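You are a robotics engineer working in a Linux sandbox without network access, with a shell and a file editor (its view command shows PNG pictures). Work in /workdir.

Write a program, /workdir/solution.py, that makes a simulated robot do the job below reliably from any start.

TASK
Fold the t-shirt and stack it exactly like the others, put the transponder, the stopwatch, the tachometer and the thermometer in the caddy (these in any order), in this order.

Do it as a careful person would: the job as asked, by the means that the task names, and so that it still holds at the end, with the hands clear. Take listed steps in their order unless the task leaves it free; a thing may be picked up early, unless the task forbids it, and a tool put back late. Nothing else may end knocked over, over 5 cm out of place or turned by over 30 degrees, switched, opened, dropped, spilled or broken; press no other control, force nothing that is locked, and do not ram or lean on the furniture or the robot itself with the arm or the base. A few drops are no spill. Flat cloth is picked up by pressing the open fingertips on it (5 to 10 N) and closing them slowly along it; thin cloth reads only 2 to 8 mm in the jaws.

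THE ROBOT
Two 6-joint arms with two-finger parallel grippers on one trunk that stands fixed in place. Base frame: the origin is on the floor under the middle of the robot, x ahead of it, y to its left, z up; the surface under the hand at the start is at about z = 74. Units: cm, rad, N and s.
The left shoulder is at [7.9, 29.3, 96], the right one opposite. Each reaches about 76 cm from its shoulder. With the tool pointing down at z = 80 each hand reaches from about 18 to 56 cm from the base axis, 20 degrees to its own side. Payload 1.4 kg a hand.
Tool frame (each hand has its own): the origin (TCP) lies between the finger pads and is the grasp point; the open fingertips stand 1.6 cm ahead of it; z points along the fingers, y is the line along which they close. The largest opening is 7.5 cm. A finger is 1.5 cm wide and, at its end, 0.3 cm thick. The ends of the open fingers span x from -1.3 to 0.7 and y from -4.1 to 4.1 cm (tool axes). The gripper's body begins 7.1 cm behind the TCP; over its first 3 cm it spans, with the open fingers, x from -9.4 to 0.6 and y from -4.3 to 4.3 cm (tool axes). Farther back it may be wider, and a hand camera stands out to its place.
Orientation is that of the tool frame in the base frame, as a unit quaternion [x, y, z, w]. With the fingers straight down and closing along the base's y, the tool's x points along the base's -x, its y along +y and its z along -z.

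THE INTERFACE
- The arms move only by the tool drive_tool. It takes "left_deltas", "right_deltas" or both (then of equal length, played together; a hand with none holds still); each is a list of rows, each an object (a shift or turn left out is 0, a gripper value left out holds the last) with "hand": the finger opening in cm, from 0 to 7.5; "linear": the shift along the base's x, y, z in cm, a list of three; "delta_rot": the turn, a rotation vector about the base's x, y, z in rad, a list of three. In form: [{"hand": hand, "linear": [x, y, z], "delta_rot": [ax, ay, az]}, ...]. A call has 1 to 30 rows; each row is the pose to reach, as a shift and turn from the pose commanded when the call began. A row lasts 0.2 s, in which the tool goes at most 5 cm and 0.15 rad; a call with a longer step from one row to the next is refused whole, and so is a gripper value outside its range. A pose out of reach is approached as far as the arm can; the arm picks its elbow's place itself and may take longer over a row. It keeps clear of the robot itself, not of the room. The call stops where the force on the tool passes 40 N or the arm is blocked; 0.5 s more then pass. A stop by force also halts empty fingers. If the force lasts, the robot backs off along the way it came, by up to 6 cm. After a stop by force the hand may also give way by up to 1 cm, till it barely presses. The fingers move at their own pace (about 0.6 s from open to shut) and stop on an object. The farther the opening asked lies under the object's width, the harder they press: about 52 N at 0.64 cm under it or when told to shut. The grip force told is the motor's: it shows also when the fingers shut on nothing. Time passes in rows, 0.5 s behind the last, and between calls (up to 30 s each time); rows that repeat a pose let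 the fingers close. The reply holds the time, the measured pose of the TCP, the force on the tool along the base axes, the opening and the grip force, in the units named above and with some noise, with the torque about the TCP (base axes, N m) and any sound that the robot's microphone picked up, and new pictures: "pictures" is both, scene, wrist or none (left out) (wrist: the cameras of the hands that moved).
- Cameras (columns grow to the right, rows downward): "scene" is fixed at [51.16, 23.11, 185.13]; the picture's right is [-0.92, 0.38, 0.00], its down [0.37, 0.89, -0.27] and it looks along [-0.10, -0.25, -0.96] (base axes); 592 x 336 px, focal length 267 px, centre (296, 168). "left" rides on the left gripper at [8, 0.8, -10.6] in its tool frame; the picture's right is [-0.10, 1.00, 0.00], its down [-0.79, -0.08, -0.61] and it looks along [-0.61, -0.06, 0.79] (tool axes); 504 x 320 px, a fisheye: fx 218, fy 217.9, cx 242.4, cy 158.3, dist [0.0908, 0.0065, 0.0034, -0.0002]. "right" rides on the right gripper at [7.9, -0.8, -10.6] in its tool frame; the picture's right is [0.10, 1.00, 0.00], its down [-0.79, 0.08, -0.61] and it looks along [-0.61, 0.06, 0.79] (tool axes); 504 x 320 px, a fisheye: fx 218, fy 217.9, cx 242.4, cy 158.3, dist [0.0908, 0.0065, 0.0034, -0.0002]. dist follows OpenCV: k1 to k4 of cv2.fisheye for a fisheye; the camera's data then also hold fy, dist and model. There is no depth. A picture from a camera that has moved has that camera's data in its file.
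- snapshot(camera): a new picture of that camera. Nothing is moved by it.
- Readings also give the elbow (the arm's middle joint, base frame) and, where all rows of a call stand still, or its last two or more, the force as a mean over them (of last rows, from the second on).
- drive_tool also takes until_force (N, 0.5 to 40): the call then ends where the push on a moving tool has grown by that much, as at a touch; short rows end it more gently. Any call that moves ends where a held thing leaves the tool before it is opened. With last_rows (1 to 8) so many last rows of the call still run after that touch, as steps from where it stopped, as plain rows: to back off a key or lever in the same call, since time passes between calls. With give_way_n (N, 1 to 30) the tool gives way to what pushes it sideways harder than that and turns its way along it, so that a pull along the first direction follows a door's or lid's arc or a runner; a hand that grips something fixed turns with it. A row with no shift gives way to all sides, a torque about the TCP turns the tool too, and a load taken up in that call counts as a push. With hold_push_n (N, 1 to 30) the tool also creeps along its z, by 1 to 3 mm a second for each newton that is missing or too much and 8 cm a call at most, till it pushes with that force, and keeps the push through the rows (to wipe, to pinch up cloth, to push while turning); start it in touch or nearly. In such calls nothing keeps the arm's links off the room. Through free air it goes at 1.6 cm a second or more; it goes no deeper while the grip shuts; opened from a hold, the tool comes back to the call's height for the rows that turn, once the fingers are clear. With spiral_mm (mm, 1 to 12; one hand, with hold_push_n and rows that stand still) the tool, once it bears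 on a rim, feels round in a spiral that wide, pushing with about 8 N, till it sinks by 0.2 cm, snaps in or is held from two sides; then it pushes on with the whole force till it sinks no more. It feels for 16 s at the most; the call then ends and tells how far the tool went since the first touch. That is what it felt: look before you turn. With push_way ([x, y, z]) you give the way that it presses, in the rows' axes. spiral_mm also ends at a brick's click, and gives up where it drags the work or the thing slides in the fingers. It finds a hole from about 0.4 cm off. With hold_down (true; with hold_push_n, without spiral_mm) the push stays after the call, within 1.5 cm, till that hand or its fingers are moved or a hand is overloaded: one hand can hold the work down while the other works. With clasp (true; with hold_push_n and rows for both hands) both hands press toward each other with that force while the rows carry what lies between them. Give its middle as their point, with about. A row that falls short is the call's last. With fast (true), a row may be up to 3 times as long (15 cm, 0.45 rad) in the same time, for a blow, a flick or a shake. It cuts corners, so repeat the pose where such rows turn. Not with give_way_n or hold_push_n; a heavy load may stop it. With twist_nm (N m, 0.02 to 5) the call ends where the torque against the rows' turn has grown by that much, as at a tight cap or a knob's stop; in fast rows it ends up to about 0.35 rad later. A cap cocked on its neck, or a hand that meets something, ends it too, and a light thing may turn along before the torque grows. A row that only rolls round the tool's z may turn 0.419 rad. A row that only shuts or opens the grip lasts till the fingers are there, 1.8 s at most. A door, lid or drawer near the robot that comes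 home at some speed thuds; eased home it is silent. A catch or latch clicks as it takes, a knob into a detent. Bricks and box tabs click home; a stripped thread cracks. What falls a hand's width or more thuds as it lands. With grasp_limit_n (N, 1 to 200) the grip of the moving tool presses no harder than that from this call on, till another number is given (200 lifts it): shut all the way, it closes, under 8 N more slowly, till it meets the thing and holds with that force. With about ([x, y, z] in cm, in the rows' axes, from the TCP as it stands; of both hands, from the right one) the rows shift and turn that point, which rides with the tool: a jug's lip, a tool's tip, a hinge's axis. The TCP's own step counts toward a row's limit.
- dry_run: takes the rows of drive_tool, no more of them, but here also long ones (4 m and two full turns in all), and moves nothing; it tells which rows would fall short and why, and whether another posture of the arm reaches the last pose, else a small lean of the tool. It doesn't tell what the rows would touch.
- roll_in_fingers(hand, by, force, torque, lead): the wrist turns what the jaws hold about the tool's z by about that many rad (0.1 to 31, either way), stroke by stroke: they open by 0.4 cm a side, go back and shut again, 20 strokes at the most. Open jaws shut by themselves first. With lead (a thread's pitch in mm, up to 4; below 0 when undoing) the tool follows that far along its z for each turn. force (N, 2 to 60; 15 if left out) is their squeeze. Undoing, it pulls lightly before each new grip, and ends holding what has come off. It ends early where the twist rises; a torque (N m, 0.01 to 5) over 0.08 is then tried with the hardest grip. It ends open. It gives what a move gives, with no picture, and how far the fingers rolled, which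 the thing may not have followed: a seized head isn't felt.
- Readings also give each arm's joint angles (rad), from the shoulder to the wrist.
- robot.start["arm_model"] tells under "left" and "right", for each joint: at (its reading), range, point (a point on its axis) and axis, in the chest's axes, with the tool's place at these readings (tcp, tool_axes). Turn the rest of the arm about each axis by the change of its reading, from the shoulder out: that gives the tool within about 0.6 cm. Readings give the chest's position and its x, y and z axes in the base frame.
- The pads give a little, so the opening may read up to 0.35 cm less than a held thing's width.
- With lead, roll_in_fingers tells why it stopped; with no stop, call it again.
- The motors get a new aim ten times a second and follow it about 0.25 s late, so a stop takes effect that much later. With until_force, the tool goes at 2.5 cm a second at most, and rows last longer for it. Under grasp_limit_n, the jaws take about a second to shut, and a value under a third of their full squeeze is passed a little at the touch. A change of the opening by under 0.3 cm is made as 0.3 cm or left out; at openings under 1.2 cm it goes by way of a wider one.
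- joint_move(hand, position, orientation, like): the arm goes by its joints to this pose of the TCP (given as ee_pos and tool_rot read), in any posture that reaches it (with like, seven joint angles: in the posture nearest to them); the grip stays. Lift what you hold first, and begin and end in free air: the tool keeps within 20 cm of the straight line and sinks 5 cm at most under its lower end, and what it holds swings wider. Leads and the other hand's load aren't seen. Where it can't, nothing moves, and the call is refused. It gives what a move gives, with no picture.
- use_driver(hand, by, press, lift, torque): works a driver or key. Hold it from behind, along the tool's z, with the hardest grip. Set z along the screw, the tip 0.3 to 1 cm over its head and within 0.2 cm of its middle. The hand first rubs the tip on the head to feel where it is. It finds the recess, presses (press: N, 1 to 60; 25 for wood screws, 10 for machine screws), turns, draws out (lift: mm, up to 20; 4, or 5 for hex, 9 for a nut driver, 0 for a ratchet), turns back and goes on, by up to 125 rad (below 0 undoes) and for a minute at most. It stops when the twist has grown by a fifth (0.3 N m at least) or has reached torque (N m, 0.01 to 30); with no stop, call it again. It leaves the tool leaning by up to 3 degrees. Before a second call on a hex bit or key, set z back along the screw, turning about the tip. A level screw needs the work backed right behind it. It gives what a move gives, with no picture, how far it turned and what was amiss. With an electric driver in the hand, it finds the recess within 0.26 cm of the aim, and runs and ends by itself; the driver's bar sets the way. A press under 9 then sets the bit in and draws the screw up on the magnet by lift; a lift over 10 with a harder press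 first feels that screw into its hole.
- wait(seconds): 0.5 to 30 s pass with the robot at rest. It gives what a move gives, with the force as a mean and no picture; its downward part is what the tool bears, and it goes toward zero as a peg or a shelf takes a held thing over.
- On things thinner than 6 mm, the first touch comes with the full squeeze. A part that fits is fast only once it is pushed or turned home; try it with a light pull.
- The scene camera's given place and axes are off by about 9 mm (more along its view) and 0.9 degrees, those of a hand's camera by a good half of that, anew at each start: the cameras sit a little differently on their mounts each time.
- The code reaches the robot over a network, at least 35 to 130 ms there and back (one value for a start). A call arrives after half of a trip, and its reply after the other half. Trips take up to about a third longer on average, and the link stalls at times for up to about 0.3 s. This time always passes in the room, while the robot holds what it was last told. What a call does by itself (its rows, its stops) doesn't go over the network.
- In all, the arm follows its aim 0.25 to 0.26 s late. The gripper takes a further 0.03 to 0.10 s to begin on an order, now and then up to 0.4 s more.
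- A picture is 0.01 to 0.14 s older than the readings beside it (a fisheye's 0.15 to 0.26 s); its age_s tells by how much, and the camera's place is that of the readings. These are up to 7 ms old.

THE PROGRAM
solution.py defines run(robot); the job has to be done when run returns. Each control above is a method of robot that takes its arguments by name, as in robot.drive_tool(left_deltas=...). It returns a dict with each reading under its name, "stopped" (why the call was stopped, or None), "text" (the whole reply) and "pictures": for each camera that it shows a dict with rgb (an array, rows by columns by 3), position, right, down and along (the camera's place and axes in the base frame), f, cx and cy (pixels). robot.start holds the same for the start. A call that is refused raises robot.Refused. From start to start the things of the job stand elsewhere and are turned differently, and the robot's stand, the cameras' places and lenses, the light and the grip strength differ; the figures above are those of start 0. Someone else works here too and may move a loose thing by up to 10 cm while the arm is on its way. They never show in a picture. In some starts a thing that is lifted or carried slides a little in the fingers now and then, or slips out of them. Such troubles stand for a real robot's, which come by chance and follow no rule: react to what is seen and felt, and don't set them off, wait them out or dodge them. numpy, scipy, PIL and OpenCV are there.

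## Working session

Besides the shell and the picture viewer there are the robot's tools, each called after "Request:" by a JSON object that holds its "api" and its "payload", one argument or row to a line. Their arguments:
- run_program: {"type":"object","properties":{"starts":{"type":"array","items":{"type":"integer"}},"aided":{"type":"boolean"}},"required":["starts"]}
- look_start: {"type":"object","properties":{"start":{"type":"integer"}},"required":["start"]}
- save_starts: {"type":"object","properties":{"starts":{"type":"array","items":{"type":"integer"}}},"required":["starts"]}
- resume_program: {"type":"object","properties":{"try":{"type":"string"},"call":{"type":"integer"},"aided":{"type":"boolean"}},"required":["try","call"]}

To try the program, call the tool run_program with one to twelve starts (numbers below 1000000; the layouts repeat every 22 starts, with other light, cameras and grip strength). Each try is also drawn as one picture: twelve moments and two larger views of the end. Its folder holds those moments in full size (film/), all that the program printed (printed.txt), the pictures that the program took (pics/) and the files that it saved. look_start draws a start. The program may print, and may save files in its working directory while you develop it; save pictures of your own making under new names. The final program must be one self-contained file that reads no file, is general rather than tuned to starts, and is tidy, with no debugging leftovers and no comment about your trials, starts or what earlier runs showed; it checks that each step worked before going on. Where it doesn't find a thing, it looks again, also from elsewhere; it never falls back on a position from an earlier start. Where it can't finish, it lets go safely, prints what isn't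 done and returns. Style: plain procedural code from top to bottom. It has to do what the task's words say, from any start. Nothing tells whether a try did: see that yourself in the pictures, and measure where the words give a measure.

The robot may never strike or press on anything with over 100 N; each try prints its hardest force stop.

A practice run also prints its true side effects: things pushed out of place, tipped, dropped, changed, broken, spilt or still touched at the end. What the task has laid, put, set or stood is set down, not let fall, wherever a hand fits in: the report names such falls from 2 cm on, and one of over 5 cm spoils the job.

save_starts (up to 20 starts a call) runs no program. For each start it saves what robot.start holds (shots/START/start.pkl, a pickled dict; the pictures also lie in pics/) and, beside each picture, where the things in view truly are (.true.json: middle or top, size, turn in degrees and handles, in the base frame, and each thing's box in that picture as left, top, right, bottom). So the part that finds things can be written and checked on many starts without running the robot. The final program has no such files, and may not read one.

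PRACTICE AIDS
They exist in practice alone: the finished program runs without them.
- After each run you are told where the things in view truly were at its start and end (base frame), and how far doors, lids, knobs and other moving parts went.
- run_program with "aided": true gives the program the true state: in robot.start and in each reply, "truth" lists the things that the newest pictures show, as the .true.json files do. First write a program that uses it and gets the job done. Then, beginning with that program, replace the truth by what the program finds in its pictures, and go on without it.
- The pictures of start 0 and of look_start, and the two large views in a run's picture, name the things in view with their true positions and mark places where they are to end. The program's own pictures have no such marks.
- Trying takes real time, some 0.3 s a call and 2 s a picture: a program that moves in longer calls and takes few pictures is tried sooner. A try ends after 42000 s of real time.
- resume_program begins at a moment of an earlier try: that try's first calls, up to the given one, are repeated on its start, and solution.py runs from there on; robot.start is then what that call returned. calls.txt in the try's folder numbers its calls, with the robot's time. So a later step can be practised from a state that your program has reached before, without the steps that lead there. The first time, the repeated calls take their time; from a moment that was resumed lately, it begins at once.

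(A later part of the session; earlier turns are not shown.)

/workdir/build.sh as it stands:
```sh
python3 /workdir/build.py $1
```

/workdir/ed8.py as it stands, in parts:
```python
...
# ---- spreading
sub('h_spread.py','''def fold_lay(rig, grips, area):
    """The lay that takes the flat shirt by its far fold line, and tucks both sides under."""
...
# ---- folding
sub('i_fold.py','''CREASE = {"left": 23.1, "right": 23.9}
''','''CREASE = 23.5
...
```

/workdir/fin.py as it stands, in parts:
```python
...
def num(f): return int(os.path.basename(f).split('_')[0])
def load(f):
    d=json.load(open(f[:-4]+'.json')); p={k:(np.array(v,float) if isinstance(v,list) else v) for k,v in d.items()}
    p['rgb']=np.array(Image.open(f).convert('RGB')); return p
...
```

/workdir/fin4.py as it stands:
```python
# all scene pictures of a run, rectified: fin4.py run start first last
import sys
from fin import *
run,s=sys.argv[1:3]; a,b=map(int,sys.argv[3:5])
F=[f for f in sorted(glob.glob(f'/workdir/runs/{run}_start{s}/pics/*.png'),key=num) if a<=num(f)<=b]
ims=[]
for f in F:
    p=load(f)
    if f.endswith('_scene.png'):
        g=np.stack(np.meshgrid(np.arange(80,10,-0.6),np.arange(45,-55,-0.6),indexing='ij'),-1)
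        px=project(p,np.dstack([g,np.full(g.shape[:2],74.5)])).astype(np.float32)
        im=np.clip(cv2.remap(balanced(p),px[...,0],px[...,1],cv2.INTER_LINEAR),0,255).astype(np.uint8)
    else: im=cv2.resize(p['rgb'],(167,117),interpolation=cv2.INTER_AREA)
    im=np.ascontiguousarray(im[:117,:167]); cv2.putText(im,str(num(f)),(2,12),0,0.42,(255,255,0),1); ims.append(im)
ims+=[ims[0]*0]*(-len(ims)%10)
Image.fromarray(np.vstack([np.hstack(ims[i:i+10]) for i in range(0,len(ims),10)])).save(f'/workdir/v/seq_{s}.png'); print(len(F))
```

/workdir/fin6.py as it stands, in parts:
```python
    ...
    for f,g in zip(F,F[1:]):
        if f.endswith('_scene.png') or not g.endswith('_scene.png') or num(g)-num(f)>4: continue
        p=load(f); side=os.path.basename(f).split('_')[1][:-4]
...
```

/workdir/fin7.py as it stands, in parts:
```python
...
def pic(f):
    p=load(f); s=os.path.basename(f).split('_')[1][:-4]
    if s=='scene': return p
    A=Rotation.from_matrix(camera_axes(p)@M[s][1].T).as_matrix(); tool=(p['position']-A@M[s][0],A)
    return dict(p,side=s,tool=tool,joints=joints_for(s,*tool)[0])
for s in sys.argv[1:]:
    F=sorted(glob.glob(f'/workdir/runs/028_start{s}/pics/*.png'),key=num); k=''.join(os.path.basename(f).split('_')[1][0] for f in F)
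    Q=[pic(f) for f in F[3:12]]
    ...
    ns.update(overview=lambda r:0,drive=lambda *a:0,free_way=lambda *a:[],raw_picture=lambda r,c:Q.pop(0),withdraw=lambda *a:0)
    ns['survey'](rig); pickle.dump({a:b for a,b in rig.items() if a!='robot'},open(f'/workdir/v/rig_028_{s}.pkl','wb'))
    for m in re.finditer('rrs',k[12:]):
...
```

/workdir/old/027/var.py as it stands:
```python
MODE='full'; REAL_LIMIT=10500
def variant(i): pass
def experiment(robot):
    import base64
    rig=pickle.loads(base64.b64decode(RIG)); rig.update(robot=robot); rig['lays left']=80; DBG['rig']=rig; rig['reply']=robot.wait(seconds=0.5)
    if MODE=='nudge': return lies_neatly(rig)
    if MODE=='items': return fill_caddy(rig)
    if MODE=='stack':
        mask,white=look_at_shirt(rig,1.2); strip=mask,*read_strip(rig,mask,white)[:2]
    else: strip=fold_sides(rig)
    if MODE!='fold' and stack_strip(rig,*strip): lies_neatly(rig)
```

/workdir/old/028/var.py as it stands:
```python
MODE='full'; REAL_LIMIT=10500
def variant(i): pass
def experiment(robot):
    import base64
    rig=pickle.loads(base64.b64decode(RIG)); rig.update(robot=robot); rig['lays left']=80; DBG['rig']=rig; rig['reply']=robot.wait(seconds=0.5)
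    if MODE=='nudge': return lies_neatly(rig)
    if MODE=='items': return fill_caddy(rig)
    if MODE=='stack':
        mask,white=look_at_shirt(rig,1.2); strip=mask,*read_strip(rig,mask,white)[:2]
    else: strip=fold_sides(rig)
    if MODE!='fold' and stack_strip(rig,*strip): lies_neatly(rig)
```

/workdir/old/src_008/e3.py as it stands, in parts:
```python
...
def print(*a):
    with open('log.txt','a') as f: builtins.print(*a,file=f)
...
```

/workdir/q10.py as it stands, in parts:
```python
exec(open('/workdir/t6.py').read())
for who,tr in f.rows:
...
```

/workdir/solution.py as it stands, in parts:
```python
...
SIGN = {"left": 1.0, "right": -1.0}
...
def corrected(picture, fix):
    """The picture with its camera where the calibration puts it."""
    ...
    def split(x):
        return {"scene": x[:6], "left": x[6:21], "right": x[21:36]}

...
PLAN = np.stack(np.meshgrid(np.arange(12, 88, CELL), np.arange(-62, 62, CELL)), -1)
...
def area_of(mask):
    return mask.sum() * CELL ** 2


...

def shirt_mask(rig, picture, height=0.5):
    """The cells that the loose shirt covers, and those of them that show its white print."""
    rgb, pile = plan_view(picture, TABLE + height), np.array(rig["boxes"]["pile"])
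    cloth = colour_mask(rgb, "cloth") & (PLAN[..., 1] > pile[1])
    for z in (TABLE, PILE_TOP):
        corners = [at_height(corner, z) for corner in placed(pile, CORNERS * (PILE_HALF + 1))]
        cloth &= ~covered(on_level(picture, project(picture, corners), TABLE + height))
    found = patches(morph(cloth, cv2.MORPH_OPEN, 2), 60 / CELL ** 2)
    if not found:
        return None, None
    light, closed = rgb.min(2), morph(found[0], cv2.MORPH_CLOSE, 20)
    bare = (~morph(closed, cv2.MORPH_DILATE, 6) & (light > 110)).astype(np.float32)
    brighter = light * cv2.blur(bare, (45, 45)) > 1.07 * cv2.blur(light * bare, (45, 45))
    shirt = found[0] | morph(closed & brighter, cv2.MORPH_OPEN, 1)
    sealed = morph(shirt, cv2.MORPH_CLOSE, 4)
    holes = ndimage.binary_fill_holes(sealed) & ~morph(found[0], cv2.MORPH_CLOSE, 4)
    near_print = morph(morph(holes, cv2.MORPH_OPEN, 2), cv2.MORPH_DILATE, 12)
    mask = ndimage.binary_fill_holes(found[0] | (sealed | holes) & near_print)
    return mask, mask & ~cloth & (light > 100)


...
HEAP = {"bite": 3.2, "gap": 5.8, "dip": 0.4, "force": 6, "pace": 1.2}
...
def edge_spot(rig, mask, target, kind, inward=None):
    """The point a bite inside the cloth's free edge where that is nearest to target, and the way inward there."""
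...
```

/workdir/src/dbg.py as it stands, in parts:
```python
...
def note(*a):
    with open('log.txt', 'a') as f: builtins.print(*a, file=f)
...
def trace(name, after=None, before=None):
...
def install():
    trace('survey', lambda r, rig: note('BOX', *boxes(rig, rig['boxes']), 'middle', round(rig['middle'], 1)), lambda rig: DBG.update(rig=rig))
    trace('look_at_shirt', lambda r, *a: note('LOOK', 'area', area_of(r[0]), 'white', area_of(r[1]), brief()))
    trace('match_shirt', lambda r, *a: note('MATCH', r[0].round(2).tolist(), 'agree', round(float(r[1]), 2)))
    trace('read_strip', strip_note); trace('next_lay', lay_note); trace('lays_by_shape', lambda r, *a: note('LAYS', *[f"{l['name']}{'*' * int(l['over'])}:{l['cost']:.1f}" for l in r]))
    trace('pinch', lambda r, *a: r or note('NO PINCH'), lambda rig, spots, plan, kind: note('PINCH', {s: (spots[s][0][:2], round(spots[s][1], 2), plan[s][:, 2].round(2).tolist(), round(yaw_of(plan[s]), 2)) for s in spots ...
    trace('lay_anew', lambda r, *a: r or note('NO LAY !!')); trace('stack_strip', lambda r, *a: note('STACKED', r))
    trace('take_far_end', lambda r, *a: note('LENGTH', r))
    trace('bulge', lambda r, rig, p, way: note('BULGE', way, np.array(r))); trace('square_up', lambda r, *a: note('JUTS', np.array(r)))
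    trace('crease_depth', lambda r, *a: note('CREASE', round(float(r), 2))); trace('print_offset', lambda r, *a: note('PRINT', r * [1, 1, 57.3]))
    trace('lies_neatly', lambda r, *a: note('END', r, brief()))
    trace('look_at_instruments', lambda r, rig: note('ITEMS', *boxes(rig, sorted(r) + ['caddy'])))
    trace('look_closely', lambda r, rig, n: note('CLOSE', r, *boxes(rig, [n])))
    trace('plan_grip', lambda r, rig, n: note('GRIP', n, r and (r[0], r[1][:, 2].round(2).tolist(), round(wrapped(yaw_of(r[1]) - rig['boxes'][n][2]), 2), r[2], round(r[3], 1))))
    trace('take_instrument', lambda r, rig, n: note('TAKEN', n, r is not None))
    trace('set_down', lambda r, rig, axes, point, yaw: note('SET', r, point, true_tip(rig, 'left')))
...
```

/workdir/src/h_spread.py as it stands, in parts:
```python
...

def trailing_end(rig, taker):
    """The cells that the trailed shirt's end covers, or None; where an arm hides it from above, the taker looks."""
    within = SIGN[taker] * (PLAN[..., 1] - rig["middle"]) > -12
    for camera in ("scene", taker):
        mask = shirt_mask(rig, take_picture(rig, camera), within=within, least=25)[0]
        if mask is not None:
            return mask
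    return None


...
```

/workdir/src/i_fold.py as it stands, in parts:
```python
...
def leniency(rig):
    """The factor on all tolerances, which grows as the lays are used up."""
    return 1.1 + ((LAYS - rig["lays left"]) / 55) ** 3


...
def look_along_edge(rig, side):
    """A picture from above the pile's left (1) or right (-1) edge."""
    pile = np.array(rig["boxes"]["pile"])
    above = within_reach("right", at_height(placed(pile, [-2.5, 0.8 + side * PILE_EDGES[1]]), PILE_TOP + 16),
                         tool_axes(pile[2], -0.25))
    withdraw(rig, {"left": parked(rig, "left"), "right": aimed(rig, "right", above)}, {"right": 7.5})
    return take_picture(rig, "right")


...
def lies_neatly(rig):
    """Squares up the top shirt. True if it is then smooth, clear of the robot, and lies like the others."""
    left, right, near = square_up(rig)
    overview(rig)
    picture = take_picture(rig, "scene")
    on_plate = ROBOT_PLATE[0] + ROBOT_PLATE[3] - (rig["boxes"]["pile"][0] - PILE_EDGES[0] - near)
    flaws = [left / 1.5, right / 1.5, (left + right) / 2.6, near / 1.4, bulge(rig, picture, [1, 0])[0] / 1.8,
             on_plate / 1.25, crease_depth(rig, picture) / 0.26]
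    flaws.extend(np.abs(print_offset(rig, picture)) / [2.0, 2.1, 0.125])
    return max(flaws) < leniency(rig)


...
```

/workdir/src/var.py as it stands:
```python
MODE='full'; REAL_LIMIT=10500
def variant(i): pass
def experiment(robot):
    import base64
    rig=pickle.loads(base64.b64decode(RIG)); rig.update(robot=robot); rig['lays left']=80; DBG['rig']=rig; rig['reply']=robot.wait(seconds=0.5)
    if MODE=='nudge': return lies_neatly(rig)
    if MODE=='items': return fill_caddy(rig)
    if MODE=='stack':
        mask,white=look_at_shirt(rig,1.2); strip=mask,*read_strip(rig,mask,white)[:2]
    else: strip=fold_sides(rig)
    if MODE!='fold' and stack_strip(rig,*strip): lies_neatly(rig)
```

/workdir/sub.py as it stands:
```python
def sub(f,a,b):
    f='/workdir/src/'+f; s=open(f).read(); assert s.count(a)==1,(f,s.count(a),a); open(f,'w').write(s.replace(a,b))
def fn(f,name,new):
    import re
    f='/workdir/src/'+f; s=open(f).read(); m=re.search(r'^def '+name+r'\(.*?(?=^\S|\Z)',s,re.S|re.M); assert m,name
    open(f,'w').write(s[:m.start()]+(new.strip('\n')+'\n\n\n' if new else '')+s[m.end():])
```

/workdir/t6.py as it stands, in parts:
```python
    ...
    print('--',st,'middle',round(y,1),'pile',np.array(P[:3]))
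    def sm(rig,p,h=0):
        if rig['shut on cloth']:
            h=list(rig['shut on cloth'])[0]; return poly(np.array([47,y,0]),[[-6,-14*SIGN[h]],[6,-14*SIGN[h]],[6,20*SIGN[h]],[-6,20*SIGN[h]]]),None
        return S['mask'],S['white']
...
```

```bash
cd /workdir && export OMP_NUM_THREADS=1 && python - <<'E'
from sub import *
sub('i_fold.py','''    return max(flaws) < leniency(rig)''','''    return np.linalg.norm(np.maximum(flaws, 0), 4) < leniency(rig)''')
E
sh build.sh final; cp solution.py /tmp/new_final.py; cat > fin8.py <<'E'
import sys,pickle
sys.argv=sys.argv[:1]
exec(open('/workdir/fin7.py').read().split('for s in sys.argv')[0])
T={92:(30.1,-42.8,1),93:(37.8,-32,3),94:(32,-37.2,-4),95:(30,-32.2,2),96:(29,-42.2,2),97:(31.1,-33,-1),98:(30.6,-21,3),99:(29.7,-39.5,-1),100:(30.1,-34,5),101:(30,-40.2,3),102:(30.1,-42.8,1),103:(30.1,-37.8,1)}
n2={}; exec(open('/tmp/new_final.py').read(),n2)
for s,t in T.items():
    rig=pickle.load(open(f'/workdir/v/rig_028_{s}.pkl','rb')); b=rig['boxes']['pile']; out=[]
    F=sorted(glob.glob(f'/workdir/runs/028_start{s}/pics/*.png'),key=num)
    for f,g in zip(F,F[1:]):
        if f.endswith('_scene.png') or not g.endswith('_scene.png') or num(g)-num(f)>4: continue
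        p=pic(f); side=p['side']
        if p['along'][2]<-0.4: continue
        P={'scene':corrected(pic(g),rig['fixes']['scene']),side:corrected(p,rig['fixes'][side])}; used=[]
        n2['take_picture']=lambda r,c:(used.append(c),P[c])[1]
        new=n2['trailing_end'](rig,side); old=shirt_mask(rig,P['scene'])[0]; tg=np.array([47,rig['middle']+200*SIGN[side]])
        a,c=[None if m is None else edge_spot(rig,m,tg,HEAP)[0][:2] for m in(old,new)]
        hand=n2['shirt_mask'](rig,P[side],within=SIGN[side]*(PLAN[...,1]-rig['middle'])>-12,least=25)[0]
        out.append('='if a is not None and c is not None and np.linalg.norm(a-c)<.3 else f"[{num(g)} {None if a is None else a.round()}->{None if c is None else c.round()} {used[-1]}]")
        if hand is not None: out.append(f"(hand sees {area_of(hand):.0f} at {PLAN[hand].mean(0).round()})")
    print(s,'pile error',np.round([b[0]-t[0],b[1]-t[1],np.degrees(b[2])-t[2]],1),*out)
E
python fin8.py
```

```text
92 pile error [-0.2 -0.4 -0. ] = (hand sees 255 at [ 70. -12.]) = (hand sees 407 at [70.  1.]) = (hand sees 495 at [65. -1.]) = (hand sees 280 at [70. -8.]) = = (hand sees 27 at [ 82. -15.]) = (hand sees 466 at [73.  0.]) = (hand sees 130 at [ 67. -12.])
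93 pile error [-0.7  0.2 -2.2] = = (hand sees 337 at [75. 10.])
94 pile error [-0.6  0.1 -1.2] = =
95 pile error [-0.4 -0.  -1.8] = = (hand sees 45 at [79. -4.]) = (hand sees 481 at [75.  4.]) = (hand sees 245 at [75. 13.])
96 pile error [-0.1 -0.4  0.5] = = (hand sees 41 at [70.  5.]) = (hand sees 191 at [80.  1.]) = (hand sees 485 at [71. -8.]) = (hand sees 369 at [77. -8.]) = (hand sees 282 at [71.  2.]) = (hand sees 294 at [ 76. -10.]) = (hand sees 43 at [71.  5.]) = (hand sees 301 at [75. -9.]) = (hand sees 99 at [74.  4.])
97 pile error [-0.8  0.3 -1. ] = (hand sees 142 at [79.  0.]) = (hand sees 334 at [77.  8.]) = = (hand sees 358 at [70.  1.]) = (hand sees 172 at [67. -1.]) = (hand sees 145 at [74. 14.]) = = (hand sees 461 at [67.  4.])
98 pile error [-0.7 -0.2 -0.3] = = (hand sees 343 at [79. 13.]) = (hand sees 140 at [78.  8.]) = (hand sees 93 at [71. 22.])
99 pile error [-0.1 -0.2 -0.2] = (hand sees 42 at [ 82. -12.]) = (hand sees 526 at [72.  2.]) = (hand sees 144 at [76.  6.]) = (hand sees 302 at [75. -6.]) = = (hand sees 206 at [76.  3.])
100 pile error [-0.6 -0.6 -0.3] = (hand sees 438 at [74. -0.]) = (hand sees 400 at [72.  8.]) = (hand sees 454 at [72.  0.]) = (hand sees 58 at [62. 12.]) = = (hand sees 226 at [73. -2.]) = (hand sees 480 at [74.  0.]) = (hand sees 193 at [76. 10.]) [549 None->[62. -4.] left] (hand sees 82 at [67. -6.]) = (hand sees 340 at [77.  1.]) = (hand sees 54 at [75. 12.]) = = = (hand sees 185 at [76. 10.]) = (hand sees 707 at [69.  4.]) = (hand sees 150 at [71. 10.])
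101 pile error [0.1 0.  0.8] = (hand sees 170 at [ 78. -11.]) = (hand sees 295 at [73.  0.])
102 pile error [-0.8  1.  -1.4] = [135 None->[45. -9.] scene] (hand sees 163 at [78.  4.]) = = [192 None->[47. -8.] scene] (hand sees 181 at [79.  4.]) [216 None->[70.  8.] right] (hand sees 26 at [74.  8.]) = (hand sees 128 at [ 73. -12.]) [255 None->[61. -7.] right] (hand sees 367 at [71.  1.]) = = = (hand sees 236 at [78.  3.]) = = (hand sees 213 at [73.  5.]) = = (hand sees 312 at [75.  2.]) = [462 None->[69.  0.] right] (hand sees 142 at [77.  4.]) = [499 None->[72. -5.] right] (hand sees 280 at [77.  2.]) = = [551 None->[47. -9.] scene] (hand sees 444 at [72.  0.]) = = (hand sees 140 at [79.  4.]) = (hand sees 28 at [ 81. -14.]) [638 None->[58. -5.] right] (hand sees 274 at [67.  2.]) = = (hand sees 92 at [ 68. -12.]) = [876 None->[62. -7.] right] (hand sees 379 at [75.  0.]) = (hand sees 150 at [ 80. -10.]) [913 [52. 16.]->[39. -6.] scene] (hand sees 218 at [74.  4.]) [937 None->[67.  1.] right] (hand sees 138 at [71.  4.]) = = (hand sees 250 at [77. -8.]) = = (hand sees 190 at [ 74. -10.])
103 pile error [-0.5  0.  -0.8] = = (hand sees 283 at [74.  6.]) = (hand sees 622 at [72.  1.]) = (hand sees 66 at [58. -9.])
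```

```bash
cd /workdir && export OMP_NUM_THREADS=1 && python - <<'E'
from sub import *
sub('h_spread.py','''    within = SIGN[taker] * (PLAN[..., 1] - rig["middle"]) > -12
''','''    within = (SIGN[taker] * (PLAN[..., 1] - rig["middle"]) > -12) & (PLAN[..., 0] < 66)
''')
E
sh build.sh final; cp solution.py /tmp/new_final.py; python fin8.py | sed 's/(hand sees [^)]*)//g'; python fin4.py 028 100 520 720
```

```text
92 pile error [-0.2 -0.4 -0. ] =  =  =  =  = =  =  = 
93 pile error [-0.7  0.2 -2.2] = = 
94 pile error [-0.6  0.1 -1.2] = =
95 pile error [-0.4 -0.  -1.8] = =  =  = 
96 pile error [-0.1 -0.4  0.5] = =  =  =  =  =  =  =  =  = 
97 pile error [-0.8  0.3 -1. ] =  =  = =  =  =  = = 
98 pile error [-0.7 -0.2 -0.3] = =  =  = 
99 pile error [-0.1 -0.2 -0.2] =  =  =  =  = = 
100 pile error [-0.6 -0.6 -0.3] =  =  =  =  = =  =  =  [549 None->[62. -4.] left]  =  =  = = =  =  = 
101 pile error [0.1 0.  0.8] =  = 
102 pile error [-0.8  1.  -1.4] = [135 None->[45. -9.] scene]  = = [192 None->[47. -8.] scene]  [216 None->None right]  =  [255 None->[61. -7.] right]  = = =  = =  = =  = [462 None->None right]  = [499 None->None right]  = = [551 None->[47. -9.] scene]  = =  =  [638 None->[58. -5.] right]  = =  = [876 None->[62. -7.] right]  =  [913 [52. 16.]->[39. -6.] scene]  [937 None->None right]  = =  = = 
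103 pile error [-0.5  0.  -0.8] = =  =  = 
24
```

Request:
{"api": "save_starts", "payload": {
  "starts": [104,105,106,107,108,110,111,112,113,114,115,116,117,118,119,120,121,122,123,124]
}}

```text
shots/104: start.pkl, pics/000_scene.true.json, pics/000_right.true.json, pics/000_left.true.json
shots/105: start.pkl, pics/000_scene.true.json, pics/000_right.true.json, pics/000_left.true.json
shots/106: start.pkl, pics/000_scene.true.json, pics/000_right.true.json, pics/000_left.true.json
shots/107: start.pkl, pics/000_scene.true.json, pics/000_right.true.json, pics/000_left.true.json
shots/108: start.pkl, pics/000_scene.true.json, pics/000_right.true.json, pics/000_left.true.json
shots/110: start.pkl, pics/000_scene.true.json, pics/000_right.true.json, pics/000_left.true.json
shots/111: start.pkl, pics/000_scene.true.json, pics/000_right.true.json, pics/000_left.true.json
shots/112: start.pkl, pics/000_scene.true.json, pics/000_right.true.json, pics/000_left.true.json
shots/113: start.pkl, pics/000_scene.true.json, pics/000_right.true.json, pics/000_left.true.json
shots/114: start.pkl, pics/000_scene.true.json, pics/000_right.true.json, pics/000_left.true.json
shots/115: start.pkl, pics/000_scene.true.json, pics/000_right.true.json, pics/000_left.true.json
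shots/116: start.pkl, pics/000_scene.true.json, pics/000_right.true.json, pics/000_left.true.json
shots/117: start.pkl, pics/000_scene.true.json, pics/000_right.true.json, pics/000_left.true.json
shots/118: start.pkl, pics/000_scene.true.json, pics/000_right.true.json, pics/000_left.true.json
shots/119: start.pkl, pics/000_scene.true.json, pics/000_right.true.json, pics/000_left.true.json
shots/120: start.pkl, pics/000_scene.true.json, pics/000_right.true.json, pics/000_left.true.json
shots/121: start.pkl, pics/000_scene.true.json, pics/000_right.true.json, pics/000_left.true.json
shots/122: start.pkl, pics/000_scene.true.json, pics/000_right.true.json, pics/000_left.true.json
shots/123: start.pkl, pics/000_scene.true.json, pics/000_right.true.json, pics/000_left.true.json
shots/124: start.pkl, pics/000_scene.true.json, pics/000_right.true.json, pics/000_left.true.json
```

View /workdir/v/seq_100.png

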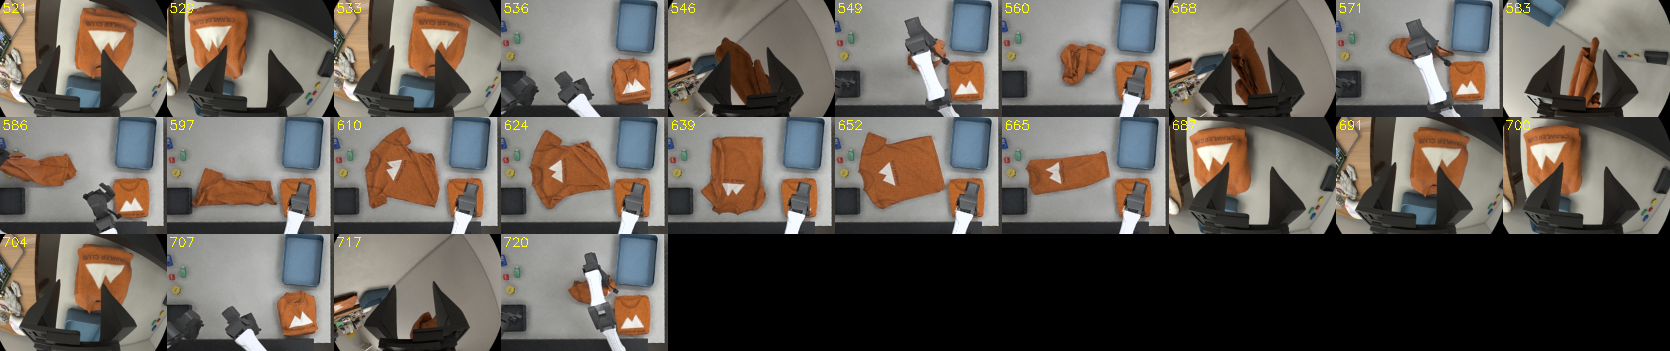

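```bash
cd /workdir && export OMP_NUM_THREADS=1 && python - <<'E'
import pickle,numpy as np
for s in [104,105,106,107,108]+list(range(110,125)):
    print(s,s%22,np.round(pickle.load(open(f'shots/{s}/start.pkl','rb'))['pictures']['scene']['position']))
E
sed -i 's/REAL_LIMIT=10500/REAL_LIMIT=17000/' src/var.py
python - <<'E'
from sub import *
sub('dbg.py',"trace('take_far_end',","trace('trailing_end', lambda r, *a: note('TRAIL', None if r is None else (area_of(r), PLAN[r].mean(0)))); trace('take_far_end',")
s=open('/workdir/t6.py').read().replace("def sm(rig,p,h=0):","def sm(rig,p,h=0,**k):"); open('/workdir/t6.py','w').write(s)
E
sh build.sh; OPEN=1 timeout 500 python t6.py 0 1; sh build.sh final; awk 'length>120{print FILENAME": "FNR": "length}' solution.py; diff old/028/solution_final.py solution.py
```

```text
104 16 [ 65.  12. 185.]
105 17 [ 56.  15. 186.]
106 18 [ 59.  32. 183.]
107 19 [ 55.  25. 187.]
108 20 [ 14.  27. 185.]
110 0 [ 40.  34. 220.]
111 1 [ 41. -42. 218.]
112 2 [ 41.  19. 187.]
113 3 [ 70.  24. 221.]
114 4 [ 55.   5. 187.]
115 5 [ 51.  23. 189.]
116 6 [ 30. -10. 188.]
117 7 [ 16.  35. 184.]
118 8 [ 39.  21. 221.]
119 9 [ 28.  26. 189.]
120 10 [ 45.  10. 191.]
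121 11 [ 58.  -2. 222.]
122 12 [ 49.  14. 188.]
123 13 [ 47. -25. 185.]
124 14 [ 65.  -2. 184.]
-- 0 middle 3.1 pile [ 30.4 -32.9   0.1]
   sim 420.6 cpu 8.3 -1.7 side(15) fold(13) 1.4 hem*(14) side(14) fold(13)
-- 1 middle -2.8 pile [ 28.9 -39.5   0. ]
   sim 244.8 cpu 5.6 1.8 hem*(14) side(15) side*(12) fold(12)
879,880c879,880
< def shirt_mask(rig, picture, height=0.5):
<     """The cells that the loose shirt covers, and those of them that show its white print."""
---
> def shirt_mask(rig, picture, height=0.5, within=True, least=60):
>     """The cells that the loose shirt covers within a part of the plan, and those of them that show its white print."""
882c882
<     cloth = colour_mask(rgb, "cloth") & (PLAN[..., 1] > pile[1])
---
>     cloth = colour_mask(rgb, "cloth") & (PLAN[..., 1] > pile[1]) & within
886c886
<     found = patches(morph(cloth, cv2.MORPH_OPEN, 2), 60 / CELL ** 2)
---
>     found = patches(morph(cloth, cv2.MORPH_OPEN, 2), least / CELL ** 2)
1084a1085,1094
> def trailing_end(rig, taker):
>     """The cells that the trailed shirt's end covers, or None; where an arm hides it from above, the taker looks."""
>     within = (SIGN[taker] * (PLAN[..., 1] - rig["middle"]) > -12) & (PLAN[..., 0] < 66)
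>     for camera in ("scene", taker):
>         mask = shirt_mask(rig, take_picture(rig, camera), within=within, least=25)[0]
>         if mask is not None:
>             return mask
>     return None
> 
> 
1100c1110
<     mask = shirt_mask(rig, take_picture(rig, "scene"))[0]
---
>     mask = trailing_end(rig, taker)
1496c1506
<     return max(flaws) < leniency(rig)
---
>     return np.linalg.norm(np.maximum(flaws, 0), 4) < leniency(rig)
```

```bash
cd /workdir && sed -i 's/REAL_LIMIT=17000/REAL_LIMIT=16300/' src/var.py && mkdir -p old/029 && cp src/*.py old/029/ && sh build.sh final && cp solution.py old/029/solution_final.py && sh build.sh && cmp -n $(stat -c %s old/029/solution_final.py) solution.py old/029/solution_final.py && echo same-prefix
```

```text
same-prefix
```

Request:
{"api": "run_program", "payload": {
  "starts": [104,105,106,107,108,110,111,112,117,119,121,123]
}}

```text
start 104: the program ran to its end; ended at 1006 s after 656 calls; force stops 0; side effects: none; picture: runs/030_start104/film.png
truly, at the start (base frame, cm): orange club t-shirt middle [44.0, 5.3, 77.7], its own corners (two of the hem, then the upper outer ends) [[45.2, -1.5, 74.2], [42.2, 2.9, 74.2], [43.0, 16.3, 74.1], [50.3, 3.9, 74.5]], the middle of its top edge [44.7, 8.7, 79.8], 16% lying open; transponder middle [44.6, 36.3, 74.8], turned -58.0 degrees; race caddy top [28.2, 41.7, 74.4], turned -90.0 degrees; stopwatch middle [62.5, 38.0, 74.8], turned -42.0 degrees; tachometer middle [42.8, 50.6, 74.9], turned 33.0 degrees; thermometer middle [52.1, 33.4, 74.9], turned -68.0 degrees; caddy middle [28.2, 41.7, 75.7], turned -90.0 degrees; folded club t-shirt middle [29.4, -30.2, 77.1], turned -87.0 degrees; folded club t-shirt middle [29.5, -30.8, 75.0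], turned -89.0 degrees
truly, at the end (base frame, cm): orange club t-shirt middle [29.3, -30.3, 80.0], its own corners (two of the hem, then the upper outer ends) [[38.8, -24.2, 79.5], [36.4, -34.6, 79.5], [35.2, -30.3, 78.7], [33.2, -31.1, 79.3]], the middle of its top edge [41.2, -27.5, 78.0], 26% lying open; transponder middle [31.3, 38.2, 75.2], turned 91.0 degrees; race caddy top [28.2, 41.7, 74.4], turned -90.0 degrees; stopwatch middle [25.2, 38.7, 75.2], turned -2.0 degrees; tachometer middle [25.1, 44.7, 75.3], turned -179.0 degrees; thermometer middle [31.2, 45.0, 75.3], turned 1.0 degrees; folded club t-shirt middle [29.4, -30.3, 77.1], turned -87.0 degrees; folded club t-shirt middle [29.4, -30.9, 75.0], turned -89.0 degrees; caddy middle [28.2, 41.7, 75.7], turned -90.0 degrees
truly, parts that move: bit case lid turns from 0 (shut) to 180 (open) degrees: 180 at the start, 180 to 180 on the way, 180 at the end

start 105: the program ran to its end; ended at 413 s after 299 calls; force stops 0; side effects: none; picture: runs/030_start105/film.png
truly, at the start (base frame, cm): orange club t-shirt middle [47.0, -2.3, 77.7], its own corners (two of the hem, then the upper outer ends) [[45.8, 4.5, 74.2], [48.8, 0.0, 74.2], [48.0, -13.3, 74.1], [40.7, -0.9, 74.5]], the middle of its top edge [46.3, -5.7, 79.8], 17% lying open; transponder middle [47.2, 23.6, 74.8], turned -81.0 degrees; race caddy top [33.2, 31.7, 74.4], turned -90.0 degrees; stopwatch middle [52.3, 41.1, 74.8], turned -121.0 degrees; tachometer middle [55.1, 31.9, 74.9], turned -57.0 degrees; thermometer middle [56.5, 19.5, 74.9], turned -156.0 degrees; caddy middle [33.2, 31.7, 75.7], turned -90.0 degrees; folded club t-shirt middle [34.7, -37.3, 77.1], turned -85.0 degrees; folded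 club t-shirt middle [34.9, -37.7, 75.0], turned -87.0 degrees
truly, at the end (base frame, cm): orange club t-shirt middle [34.3, -36.6, 79.7], its own corners (two of the hem, then the upper outer ends) [[43.9, -32.6, 79.1], [44.4, -43.0, 78.5], [42.1, -37.9, 79.1], [39.5, -37.1, 79.2]], the middle of its top edge [45.6, -34.3, 78.3], 28% lying open; transponder middle [37.0, 28.4, 75.2], turned 90.0 degrees; race caddy top [33.2, 31.7, 74.4], turned -90.0 degrees; stopwatch middle [30.5, 28.5, 75.2], turned 0.0 degrees; tachometer middle [30.2, 35.7, 75.3], turned 0.0 degrees; thermometer middle [36.9, 35.2, 75.3], turned 0.0 degrees; caddy middle [33.2, 31.7, 75.7], turned -90.0 degrees; folded club t-shirt middle [34.7, -37.3, 77.1], turned -85.0 degrees; folded club t-shirt middle [34.9, -37.7, 75.0], turned -87.0 degrees
truly, parts that move: bit case lid turns from 0 (shut) to 180 (open) degrees: 180 at the start, 180 to 180 on the way, 180 at the end

start 106: the program ran to its end; ended at 870 s after 572 calls; force stops 0; side effects: none; picture: runs/030_start106/film.png
truly, at the start (base frame, cm): orange club t-shirt middle [42.1, 5.5, 77.5], its own corners (two of the hem, then the upper outer ends) [[50.2, 5.0, 74.2], [42.6, 3.2, 74.1], [40.4, 15.3, 74.1], [48.2, -1.8, 74.3]], the middle of its top edge [33.0, 10.8, 74.1], 17% lying open; transponder middle [45.7, 36.2, 74.8], turned 90.0 degrees; race caddy top [28.2, 41.7, 74.4], turned -90.0 degrees; stopwatch middle [46.4, 50.7, 74.8], turned 16.0 degrees; tachometer middle [63.7, 41.1, 74.9], turned -45.0 degrees; thermometer middle [62.3, 32.1, 74.9], turned 152.0 degrees; caddy middle [28.2, 41.7, 75.7], turned -90.0 degrees; folded club t-shirt middle [29.9, -27.5, 77.1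], turned -87.0 degrees; folded club t-shirt middle [29.9, -28.1, 75.0], turned -89.0 degrees
truly, at the end (base frame, cm): orange club t-shirt middle [29.2, -27.2, 79.7], its own corners (two of the hem, then the upper outer ends) [[39.2, -21.2, 78.8], [37.9, -33.3, 78.6], [35.7, -26.2, 80.0], [32.2, -29.8, 79.3]], the middle of its top edge [42.0, -26.8, 78.0], 28% lying open; transponder middle [31.6, 37.6, 75.2], turned 91.0 degrees; race caddy top [28.2, 41.7, 74.4], turned -90.0 degrees; stopwatch middle [24.9, 38.6, 75.2], turned 13.0 degrees; tachometer middle [25.2, 45.6, 75.3], turned 1.0 degrees; thermometer middle [31.6, 43.7, 75.3], turned -180.0 degrees; folded club t-shirt middle [29.9, -27.5, 77.1], turned -87.0 degrees; folded club t-shirt middle [29.9, -28.1, 75.0], turned -89.0 degrees; caddy middle [28.2, 41.7, 75.7], turned -90.0 degrees
truly, parts that move: bit case lid turns from 0 (shut) to 180 (open) degrees: 180 at the start, 180 to 180 on the way, 180 at the end

start 107: the program ran to its end; ended at 387 s after 290 calls; force stops 0; side effects: none; picture: runs/030_start107/film.png
truly, at the start (base frame, cm): orange club t-shirt middle [42.1, 5.5, 77.5], its own corners (two of the hem, then the upper outer ends) [[50.2, 5.0, 74.2], [42.6, 3.2, 74.1], [40.4, 15.3, 74.1], [48.2, -1.8, 74.3]], the middle of its top edge [33.0, 10.8, 74.1], 17% lying open; transponder middle [47.6, 34.7, 74.8], turned 74.0 degrees; race caddy top [28.2, 41.7, 74.4], turned -90.0 degrees; stopwatch middle [43.3, 43.0, 74.8], turned -100.0 degrees; tachometer middle [55.9, 48.2, 74.9], turned 155.0 degrees; thermometer middle [58.5, 35.2, 74.9], turned -58.0 degrees; caddy middle [28.2, 41.7, 75.7], turned -90.0 degrees; folded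 club t-shirt middle [30.1, -32.8, 77.1], turned -89.0 degrees; folded club t-shirt middle [29.9, -33.6, 75.0], turned -91.0 degrees
truly, at the end (base frame, cm): orange club t-shirt middle [29.7, -32.4, 79.9], its own corners (two of the hem, then the upper outer ends) [[39.5, -31.2, 79.4], [37.5, -39.1, 79.2], [38.4, -36.9, 80.5], [33.4, -33.9, 80.0]], the middle of its top edge [41.5, -29.5, 78.9], 27% lying open; transponder middle [31.7, 37.9, 75.2], turned 86.0 degrees; race caddy top [28.4, 41.7, 74.4], turned -90.0 degrees; stopwatch middle [26.1, 38.2, 75.2], turned 6.0 degrees; tachometer middle [25.1, 44.1, 75.3], turned 178.0 degrees; thermometer middle [31.9, 44.2, 75.3], turned -1.0 degrees; folded club t-shirt middle [30.1, -32.8, 77.1], turned -89.0 degrees; folded club t-shirt middle [29.9, -33.6, 75.0], turned -91.0 degrees; caddy middle [28.4, 41.7, 75.7], turned -90.0 degrees
truly, parts that move: bit case lid turns from 0 (shut) to 180 (open) degrees: 180 at the start, 180 to 180 on the way, 180 at the end

start 108: the program ran to its end; ended at 23 s after 30 calls; force stops 0; side effects: none; picture: runs/030_start108/film.png
truly, at the start (base frame, cm): orange club t-shirt middle [44.0, -4.7, 77.7], its own corners (two of the hem, then the upper outer ends) [[45.2, -11.5, 74.2], [42.2, -7.1, 74.2], [43.0, 6.3, 74.1], [50.3, -6.1, 74.5]], the middle of its top edge [44.7, -1.3, 79.8], 16% lying open; transponder middle [44.9, 24.9, 74.8], turned -119.0 degrees; race caddy top [28.2, 31.7, 74.4], turned -90.0 degrees; stopwatch middle [68.3, 37.4, 74.8], turned 25.0 degrees; tachometer middle [44.5, 34.4, 74.9], turned 54.0 degrees; thermometer middle [53.0, 24.9, 74.9], turned -45.0 degrees; caddy middle [28.2, 31.7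, 75.7], turned -90.0 degrees
truly, at the end (base frame, cm): orange club t-shirt middle [44.0, -4.7, 77.7], its own corners (two of the hem, then the upper outer ends) [[45.2, -11.5, 74.2], [42.2, -7.1, 74.2], [43.0, 6.3, 74.1], [50.3, -6.1, 74.5]], the middle of its top edge [44.7, -1.3, 79.8], 16% lying open; transponder middle [44.9, 24.9, 74.8], turned -119.0 degrees; race caddy top [28.2, 31.7, 74.4], turned -90.0 degrees; stopwatch middle [68.3, 37.4, 74.8], turned 25.0 degrees; tachometer middle [44.5, 34.4, 74.9], turned 54.0 degrees; thermometer middle [53.0, 24.9, 74.9], turned -45.0 degrees; caddy middle [28.2, 31.7, 75.7], turned -90.0 degrees; folded club t-shirt middle [29.3, -42.6, 77.1], turned -90.0 degrees; folded club t-shirt middle [29.0, -43.5, 75.0], turned -93.0 degrees
Nothing is done: the pile or the caddy was not found

start 110: the program ran to its end; ended at 602 s after 426 calls; force stops 0; side effects: none; picture: runs/030_start110/film.png
truly, at the start (base frame, cm): orange club t-shirt middle [44.0, 0.3, 77.7], its own corners (two of the hem, then the upper outer ends) [[45.2, -6.5, 74.2], [42.2, -2.1, 74.2], [43.0, 11.3, 74.1], [50.3, -1.1, 74.5]], the middle of its top edge [44.7, 3.7, 79.8], 16% lying open; transponder middle [40.1, 29.0, 74.8], turned -88.0 degrees; race caddy top [28.2, 36.7, 74.4], turned -90.0 degrees; stopwatch middle [51.9, 40.1, 74.8], turned 148.0 degrees; tachometer middle [40.3, 39.9, 74.9], turned 169.0 degrees; thermometer middle [63.9, 26.0, 74.9], turned -144.0 degrees; caddy middle [28.2, 36.7, 75.7], turned -90.0 degrees; folded club t-shirt middle [30.4, -32.9, 77.1], turned -83.0 degrees; folded club t-shirt middle [30.7, -33.3, 75.0], turned -85.0 degrees
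truly, at the end (base frame, cm): orange club t-shirt middle [28.9, -32.5, 79.7], its own corners (two of the hem, then the upper outer ends) [[38.7, -28.3, 78.7], [38.2, -38.3, 78.3], [37.0, -34.8, 79.1], [33.2, -32.0, 78.6]], the middle of its top edge [40.3, -29.9, 79.0], 27% lying open; transponder middle [31.3, 33.5, 75.2], turned 90.0 degrees; race caddy top [28.1, 36.7, 74.4], turned -90.0 degrees; stopwatch middle [25.4, 33.2, 75.2], turned 178.0 degrees; tachometer middle [24.7, 39.8, 75.3], turned -180.0 degrees; thermometer middle [31.3, 40.3, 75.3], turned 0.0 degrees; folded club t-shirt middle [30.4, -32.9, 77.1], turned -83.0 degrees; folded club t-shirt middle [30.7, -33.3, 75.0], turned -86.0 degrees; caddy middle [28.1, 36.7, 75.7], turned -90.0 degrees
truly, parts that move: bit case lid turns from 0 (shut) to 180 (open) degrees: 180 at the start, 180 to 180 on the way, 180 at the end

start 111: the program ran to its end; ended at 928 s after 608 calls; force stops 0; side effects: none; picture: runs/030_start111/film.png
truly, at the start (base frame, cm): orange club t-shirt middle [42.1, -4.5, 77.5], its own corners (two of the hem, then the upper outer ends) [[50.2, -5.0, 74.2], [42.6, -6.8, 74.1], [40.4, 5.3, 74.1], [48.2, -11.8, 74.3]], the middle of its top edge [33.0, 0.8, 74.1], 17% lying open; transponder middle [51.3, 25.2, 74.8], turned -5.0 degrees; race caddy top [28.2, 31.7, 74.4], turned -90.0 degrees; stopwatch middle [44.9, 30.3, 74.8], turned 82.0 degrees; tachometer middle [53.6, 36.7, 74.9], turned -153.0 degrees; thermometer middle [60.6, 24.1, 74.9], turned 121.0 degrees; caddy middle [28.2, 31.7, 75.7], turned -90.0 degrees; folded club t-shirt middle [28.9, -39.5, 77.1], turned -89.0 degrees; folded club t-shirt middle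 [28.7, -40.3, 75.0], turned -92.0 degrees
truly, at the end (base frame, cm): orange club t-shirt middle [29.3, -39.1, 79.8], its own corners (two of the hem, then the upper outer ends) [[39.3, -34.0, 79.7], [34.6, -46.8, 78.3], [36.7, -35.9, 79.9], [34.3, -42.5, 79.2]], the middle of its top edge [41.4, -37.9, 77.4], 27% lying open; transponder middle [30.7, 27.9, 75.2], turned 92.0 degrees; race caddy top [28.0, 32.1, 74.4], turned -90.0 degrees; stopwatch middle [24.3, 28.2, 75.2], turned -177.0 degrees; tachometer middle [23.4, 35.1, 75.3], turned 2.0 degrees; thermometer middle [29.8, 34.0, 75.3], turned -179.0 degrees; caddy middle [28.0, 32.1, 75.7], turned -90.0 degrees; folded club t-shirt middle [28.9, -39.5, 77.1], turned -89.0 degrees; folded club t-shirt middle [28.7, -40.3, 75.0], turned -92.0 degrees
truly, parts that move: bit case lid turns from 0 (shut) to 180 (open) degrees: 180 at the start, 180 to 180 on the way, 180 at the end

start 112: the program ran to its end; ended at 502 s after 350 calls; force stops 0; side effects: none; picture: runs/030_start112/film.png
truly, at the start (base frame, cm): orange club t-shirt middle [43.9, 2.5, 77.5], its own corners (two of the hem, then the upper outer ends) [[35.8, 3.0, 74.2], [43.4, 4.8, 74.1], [45.6, -7.3, 74.1], [37.8, 9.8, 74.3]], the middle of its top edge [53.0, -2.8, 74.1], 17% lying open; transponder middle [43.2, 30.4, 74.8], turned -109.0 degrees; race caddy top [28.2, 36.7, 74.4], turned -90.0 degrees; stopwatch middle [44.0, 40.7, 74.8], turned -36.0 degrees; tachometer middle [52.8, 39.0, 74.9], turned -1.0 degrees; thermometer middle [61.3, 30.1, 74.9], turned 45.0 degrees; caddy middle [28.2, 36.7, 75.7], turned -90.0 degrees; folded club t-shirt middle [29.7, -37.6, 77.1], turned -92.0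 degrees; folded club t-shirt middle [29.4, -38.7, 75.0], turned -94.0 degrees
truly, at the end (base frame, cm): orange club t-shirt middle [28.9, -38.0, 79.8], its own corners (two of the hem, then the upper outer ends) [[38.4, -33.6, 79.0], [37.8, -45.5, 78.7], [36.0, -39.3, 79.0], [33.8, -38.1, 78.7]], the middle of its top edge [41.5, -35.8, 78.1], 27% lying open; transponder middle [31.8, 32.7, 75.2], turned -90.0 degrees; race caddy top [28.2, 36.7, 74.4], turned -90.0 degrees; stopwatch middle [25.5, 33.6, 75.2], turned 1.0 degrees; tachometer middle [24.9, 40.3, 75.3], turned 1.0 degrees; thermometer middle [31.5, 38.7, 75.3], turned -180.0 degrees; folded club t-shirt middle [29.7, -37.7, 77.1], turned -92.0 degrees; caddy middle [28.2, 36.7, 75.7], turned -90.0 degrees; folded club t-shirt middle [29.4, -38.7, 75.0], turned -94.0 degrees
truly, parts that move: bit case lid turns from 0 (shut) to 180 (open) degrees: 180 at the start, 180 to 180 on the way, 180 at the end

start 117: the program ran to its end; ended at 2079 s after 1328 calls; force stops 0; side effects: none; picture: runs/030_start117/film.png
truly, at the start (base frame, cm): orange club t-shirt middle [44.0, 5.3, 77.7], its own corners (two of the hem, then the upper outer ends) [[45.2, -1.5, 74.2], [42.2, 2.9, 74.2], [43.0, 16.3, 74.1], [50.3, 3.9, 74.5]], the middle of its top edge [44.7, 8.7, 79.8], 16% lying open; transponder middle [41.6, 33.3, 74.8], turned -40.0 degrees; race caddy top [28.2, 41.7, 74.4], turned -90.0 degrees; stopwatch middle [50.6, 48.0, 74.8], turned 93.0 degrees; tachometer middle [49.8, 37.8, 74.9], turned -80.0 degrees; thermometer middle [53.9, 29.7, 74.9], turned 82.0 degrees; caddy middle [28.2, 41.7, 75.7], turned -90.0 degrees; folded club t-shirt middle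 [29.9, -32.2, 77.1], turned -88.0 degrees; folded club t-shirt middle [29.7, -33.0, 75.0], turned -91.0 degrees
truly, at the end (base frame, cm): orange club t-shirt middle [28.9, -32.4, 79.7], its own corners (two of the hem, then the upper outer ends) [[38.1, -26.0, 78.7], [37.8, -39.4, 78.5], [38.3, -34.4, 78.4], [32.6, -32.2, 78.8]], the middle of its top edge [41.3, -28.5, 78.7], 30% lying open; transponder middle [32.9, 37.7, 75.2], turned 90.0 degrees; race caddy top [28.2, 41.7, 74.4], turned -90.0 degrees; stopwatch middle [25.4, 38.4, 75.2], turned -178.0 degrees; tachometer middle [25.4, 45.3, 75.3], turned 0.0 degrees; thermometer middle [31.2, 42.8, 75.3], turned -180.0 degrees; folded club t-shirt middle [29.8, -33.0, 75.0], turned -91.0 degrees; caddy middle [28.2, 41.7, 75.7], turned -90.0 degrees
truly, parts that move: bit case lid turns from 0 (shut) to 180 (open) degrees: 180 at the start, 180 to 180 on the way, 180 at the end

start 119: the program ran to its end; ended at 434 s after 316 calls; force stops 0; side effects: none; picture: runs/030_start119/film.png
truly, at the start (base frame, cm): orange club t-shirt middle [42.0, 7.7, 77.7], its own corners (two of the hem, then the upper outer ends) [[40.8, 14.5, 74.2], [43.8, 10.0, 74.2], [43.0, -3.3, 74.1], [35.7, 9.1, 74.5]], the middle of its top edge [41.3, 4.3, 79.8], 17% lying open; transponder middle [47.8, 36.0, 74.8], turned -71.0 degrees; race caddy top [28.2, 41.7, 74.4], turned -90.0 degrees; stopwatch middle [43.4, 45.5, 74.8], turned -99.0 degrees; tachometer middle [43.8, 53.5, 74.9], turned -145.0 degrees; thermometer middle [61.8, 34.0, 74.9], turned 114.0 degrees; caddy middle [28.2, 41.7, 75.7], turned -90.0 degrees; folded club t-shirt middle [31.1, -33.0, 77.1], turned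 -91.0 degrees; folded club t-shirt middle [30.8, -33.9, 75.0], turned -93.0 degrees
truly, at the end (base frame, cm): orange club t-shirt middle [29.3, -32.0, 80.1], its own corners (two of the hem, then the upper outer ends) [[40.7, -28.3, 79.3], [35.2, -40.9, 79.2], [35.0, -33.0, 80.0], [33.0, -33.6, 79.2]], the middle of its top edge [41.0, -29.8, 79.5], 26% lying open; transponder middle [31.9, 38.0, 75.2], turned 91.0 degrees; race caddy top [28.2, 41.7, 74.4], turned -90.0 degrees; stopwatch middle [25.4, 38.6, 75.2], turned 13.0 degrees; tachometer middle [25.1, 45.0, 75.3], turned 1.0 degrees; thermometer middle [31.4, 43.8, 75.3], turned -178.0 degrees; folded club t-shirt middle [31.1, -33.0, 77.1], turned -91.0 degrees; folded club t-shirt middle [30.8, -33.9, 75.0], turned -93.0 degrees; caddy middle [28.2, 41.7, 75.7], turned -90.0 degrees
truly, parts that move: bit case lid turns from 0 (shut) to 180 (open) degrees: 180 at the start, 180 to 180 on the way, 180 at the end

start 121: the program ran to its end; ended at 490 s after 343 calls; force stops 0; side effects: none; picture: runs/030_start121/film.png
truly, at the start (base frame, cm): orange club t-shirt middle [42.1, -4.5, 77.5], its own corners (two of the hem, then the upper outer ends) [[50.2, -5.0, 74.2], [42.6, -6.8, 74.1], [40.4, 5.3, 74.1], [48.2, -11.8, 74.3]], the middle of its top edge [33.0, 0.8, 74.1], 17% lying open; transponder middle [51.3, 21.9, 74.8], turned 65.0 degrees; race caddy top [28.2, 31.7, 74.4], turned -90.0 degrees; stopwatch middle [69.4, 28.3, 74.8], turned 88.0 degrees; tachometer middle [43.7, 43.1, 74.9], turned 36.0 degrees; thermometer middle [59.5, 22.5, 74.9], turned -110.0 degrees; caddy middle [28.2, 31.7, 75.7], turned -90.0 degrees; folded club t-shirt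 middle [29.7, -39.5, 77.1], turned -91.0 degrees; folded club t-shirt middle [29.5, -40.5, 75.0], turned -94.0 degrees
truly, at the end (base frame, cm): orange club t-shirt middle [29.1, -39.6, 79.7], its own corners (two of the hem, then the upper outer ends) [[41.2, -35.4, 79.5], [38.7, -45.6, 79.3], [34.8, -38.0, 80.0], [32.6, -41.2, 79.1]], the middle of its top edge [40.6, -39.7, 78.7], 27% lying open; transponder middle [31.9, 28.7, 75.2], turned 89.0 degrees; race caddy top [28.2, 31.7, 74.4], turned -90.0 degrees; stopwatch middle [25.7, 28.3, 75.2], turned -173.0 degrees; tachometer middle [25.2, 35.3, 75.3], turned -179.0 degrees; thermometer middle [31.1, 35.2, 75.3], turned 2.0 degrees; caddy middle [28.2, 31.7, 75.7], turned -90.0 degrees; folded club t-shirt middle [29.7, -39.5, 77.1], turned -91.0 degrees; folded club t-shirt middle [29.5, -40.5, 75.0], turned -94.0 degrees
truly, parts that move: bit case lid turns from 0 (shut) to 180 (open) degrees: 180 at the start, 180 to 180 on the way, 180 at the end

start 123: the program ran to its end; ended at 2027 s after 1193 calls; force stops 0; side effects: none; picture: runs/030_start123/film.png
truly, at the start (base frame, cm): orange club t-shirt middle [42.1, -4.5, 77.5], its own corners (two of the hem, then the upper outer ends) [[50.2, -5.0, 74.2], [42.6, -6.8, 74.1], [40.4, 5.3, 74.1], [48.2, -11.8, 74.3]], the middle of its top edge [33.0, 0.8, 74.1], 17% lying open; transponder middle [41.9, 23.9, 74.8], turned -97.0 degrees; race caddy top [28.2, 31.7, 74.4], turned -90.0 degrees; stopwatch middle [52.1, 37.2, 74.8], turned -30.0 degrees; tachometer middle [65.7, 27.5, 74.9], turned -84.0 degrees; thermometer middle [48.0, 23.3, 74.9], turned -143.0 degrees; caddy middle [28.2, 31.7, 75.7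], turned -90.0 degrees; folded club t-shirt middle [30.0, -40.2, 77.1], turned -87.0 degrees; folded club t-shirt middle [30.0, -40.8, 75.0], turned -89.0 degrees
truly, at the end (base frame, cm): orange club t-shirt middle [29.8, -39.7, 79.7], its own corners (two of the hem, then the upper outer ends) [[39.1, -35.6, 78.8], [40.9, -49.0, 78.6], [39.3, -42.2, 79.3], [34.1, -40.1, 79.1]], the middle of its top edge [40.7, -37.0, 78.3], 27% lying open; transponder middle [30.7, 28.6, 75.2], turned 88.0 degrees; race caddy top [27.9, 32.5, 74.4], turned -90.0 degrees; stopwatch middle [24.6, 29.3, 75.2], turned -1.0 degrees; tachometer middle [24.3, 36.3, 75.3], turned 175.0 degrees; thermometer middle [30.4, 36.3, 75.3], turned -2.0 degrees; caddy middle [27.9, 32.5, 75.7], turned -90.0 degrees; folded club t-shirt middle [30.0, -40.2, 77.1], turned -87.0 degrees; folded club t-shirt middle [30.0, -40.8, 75.0], turned -89.0 degrees
truly, parts that move: bit case lid turns from 0 (shut) to 180 (open) degrees: 180 at the start, 180 to 180 on the way, 180 at the end
```

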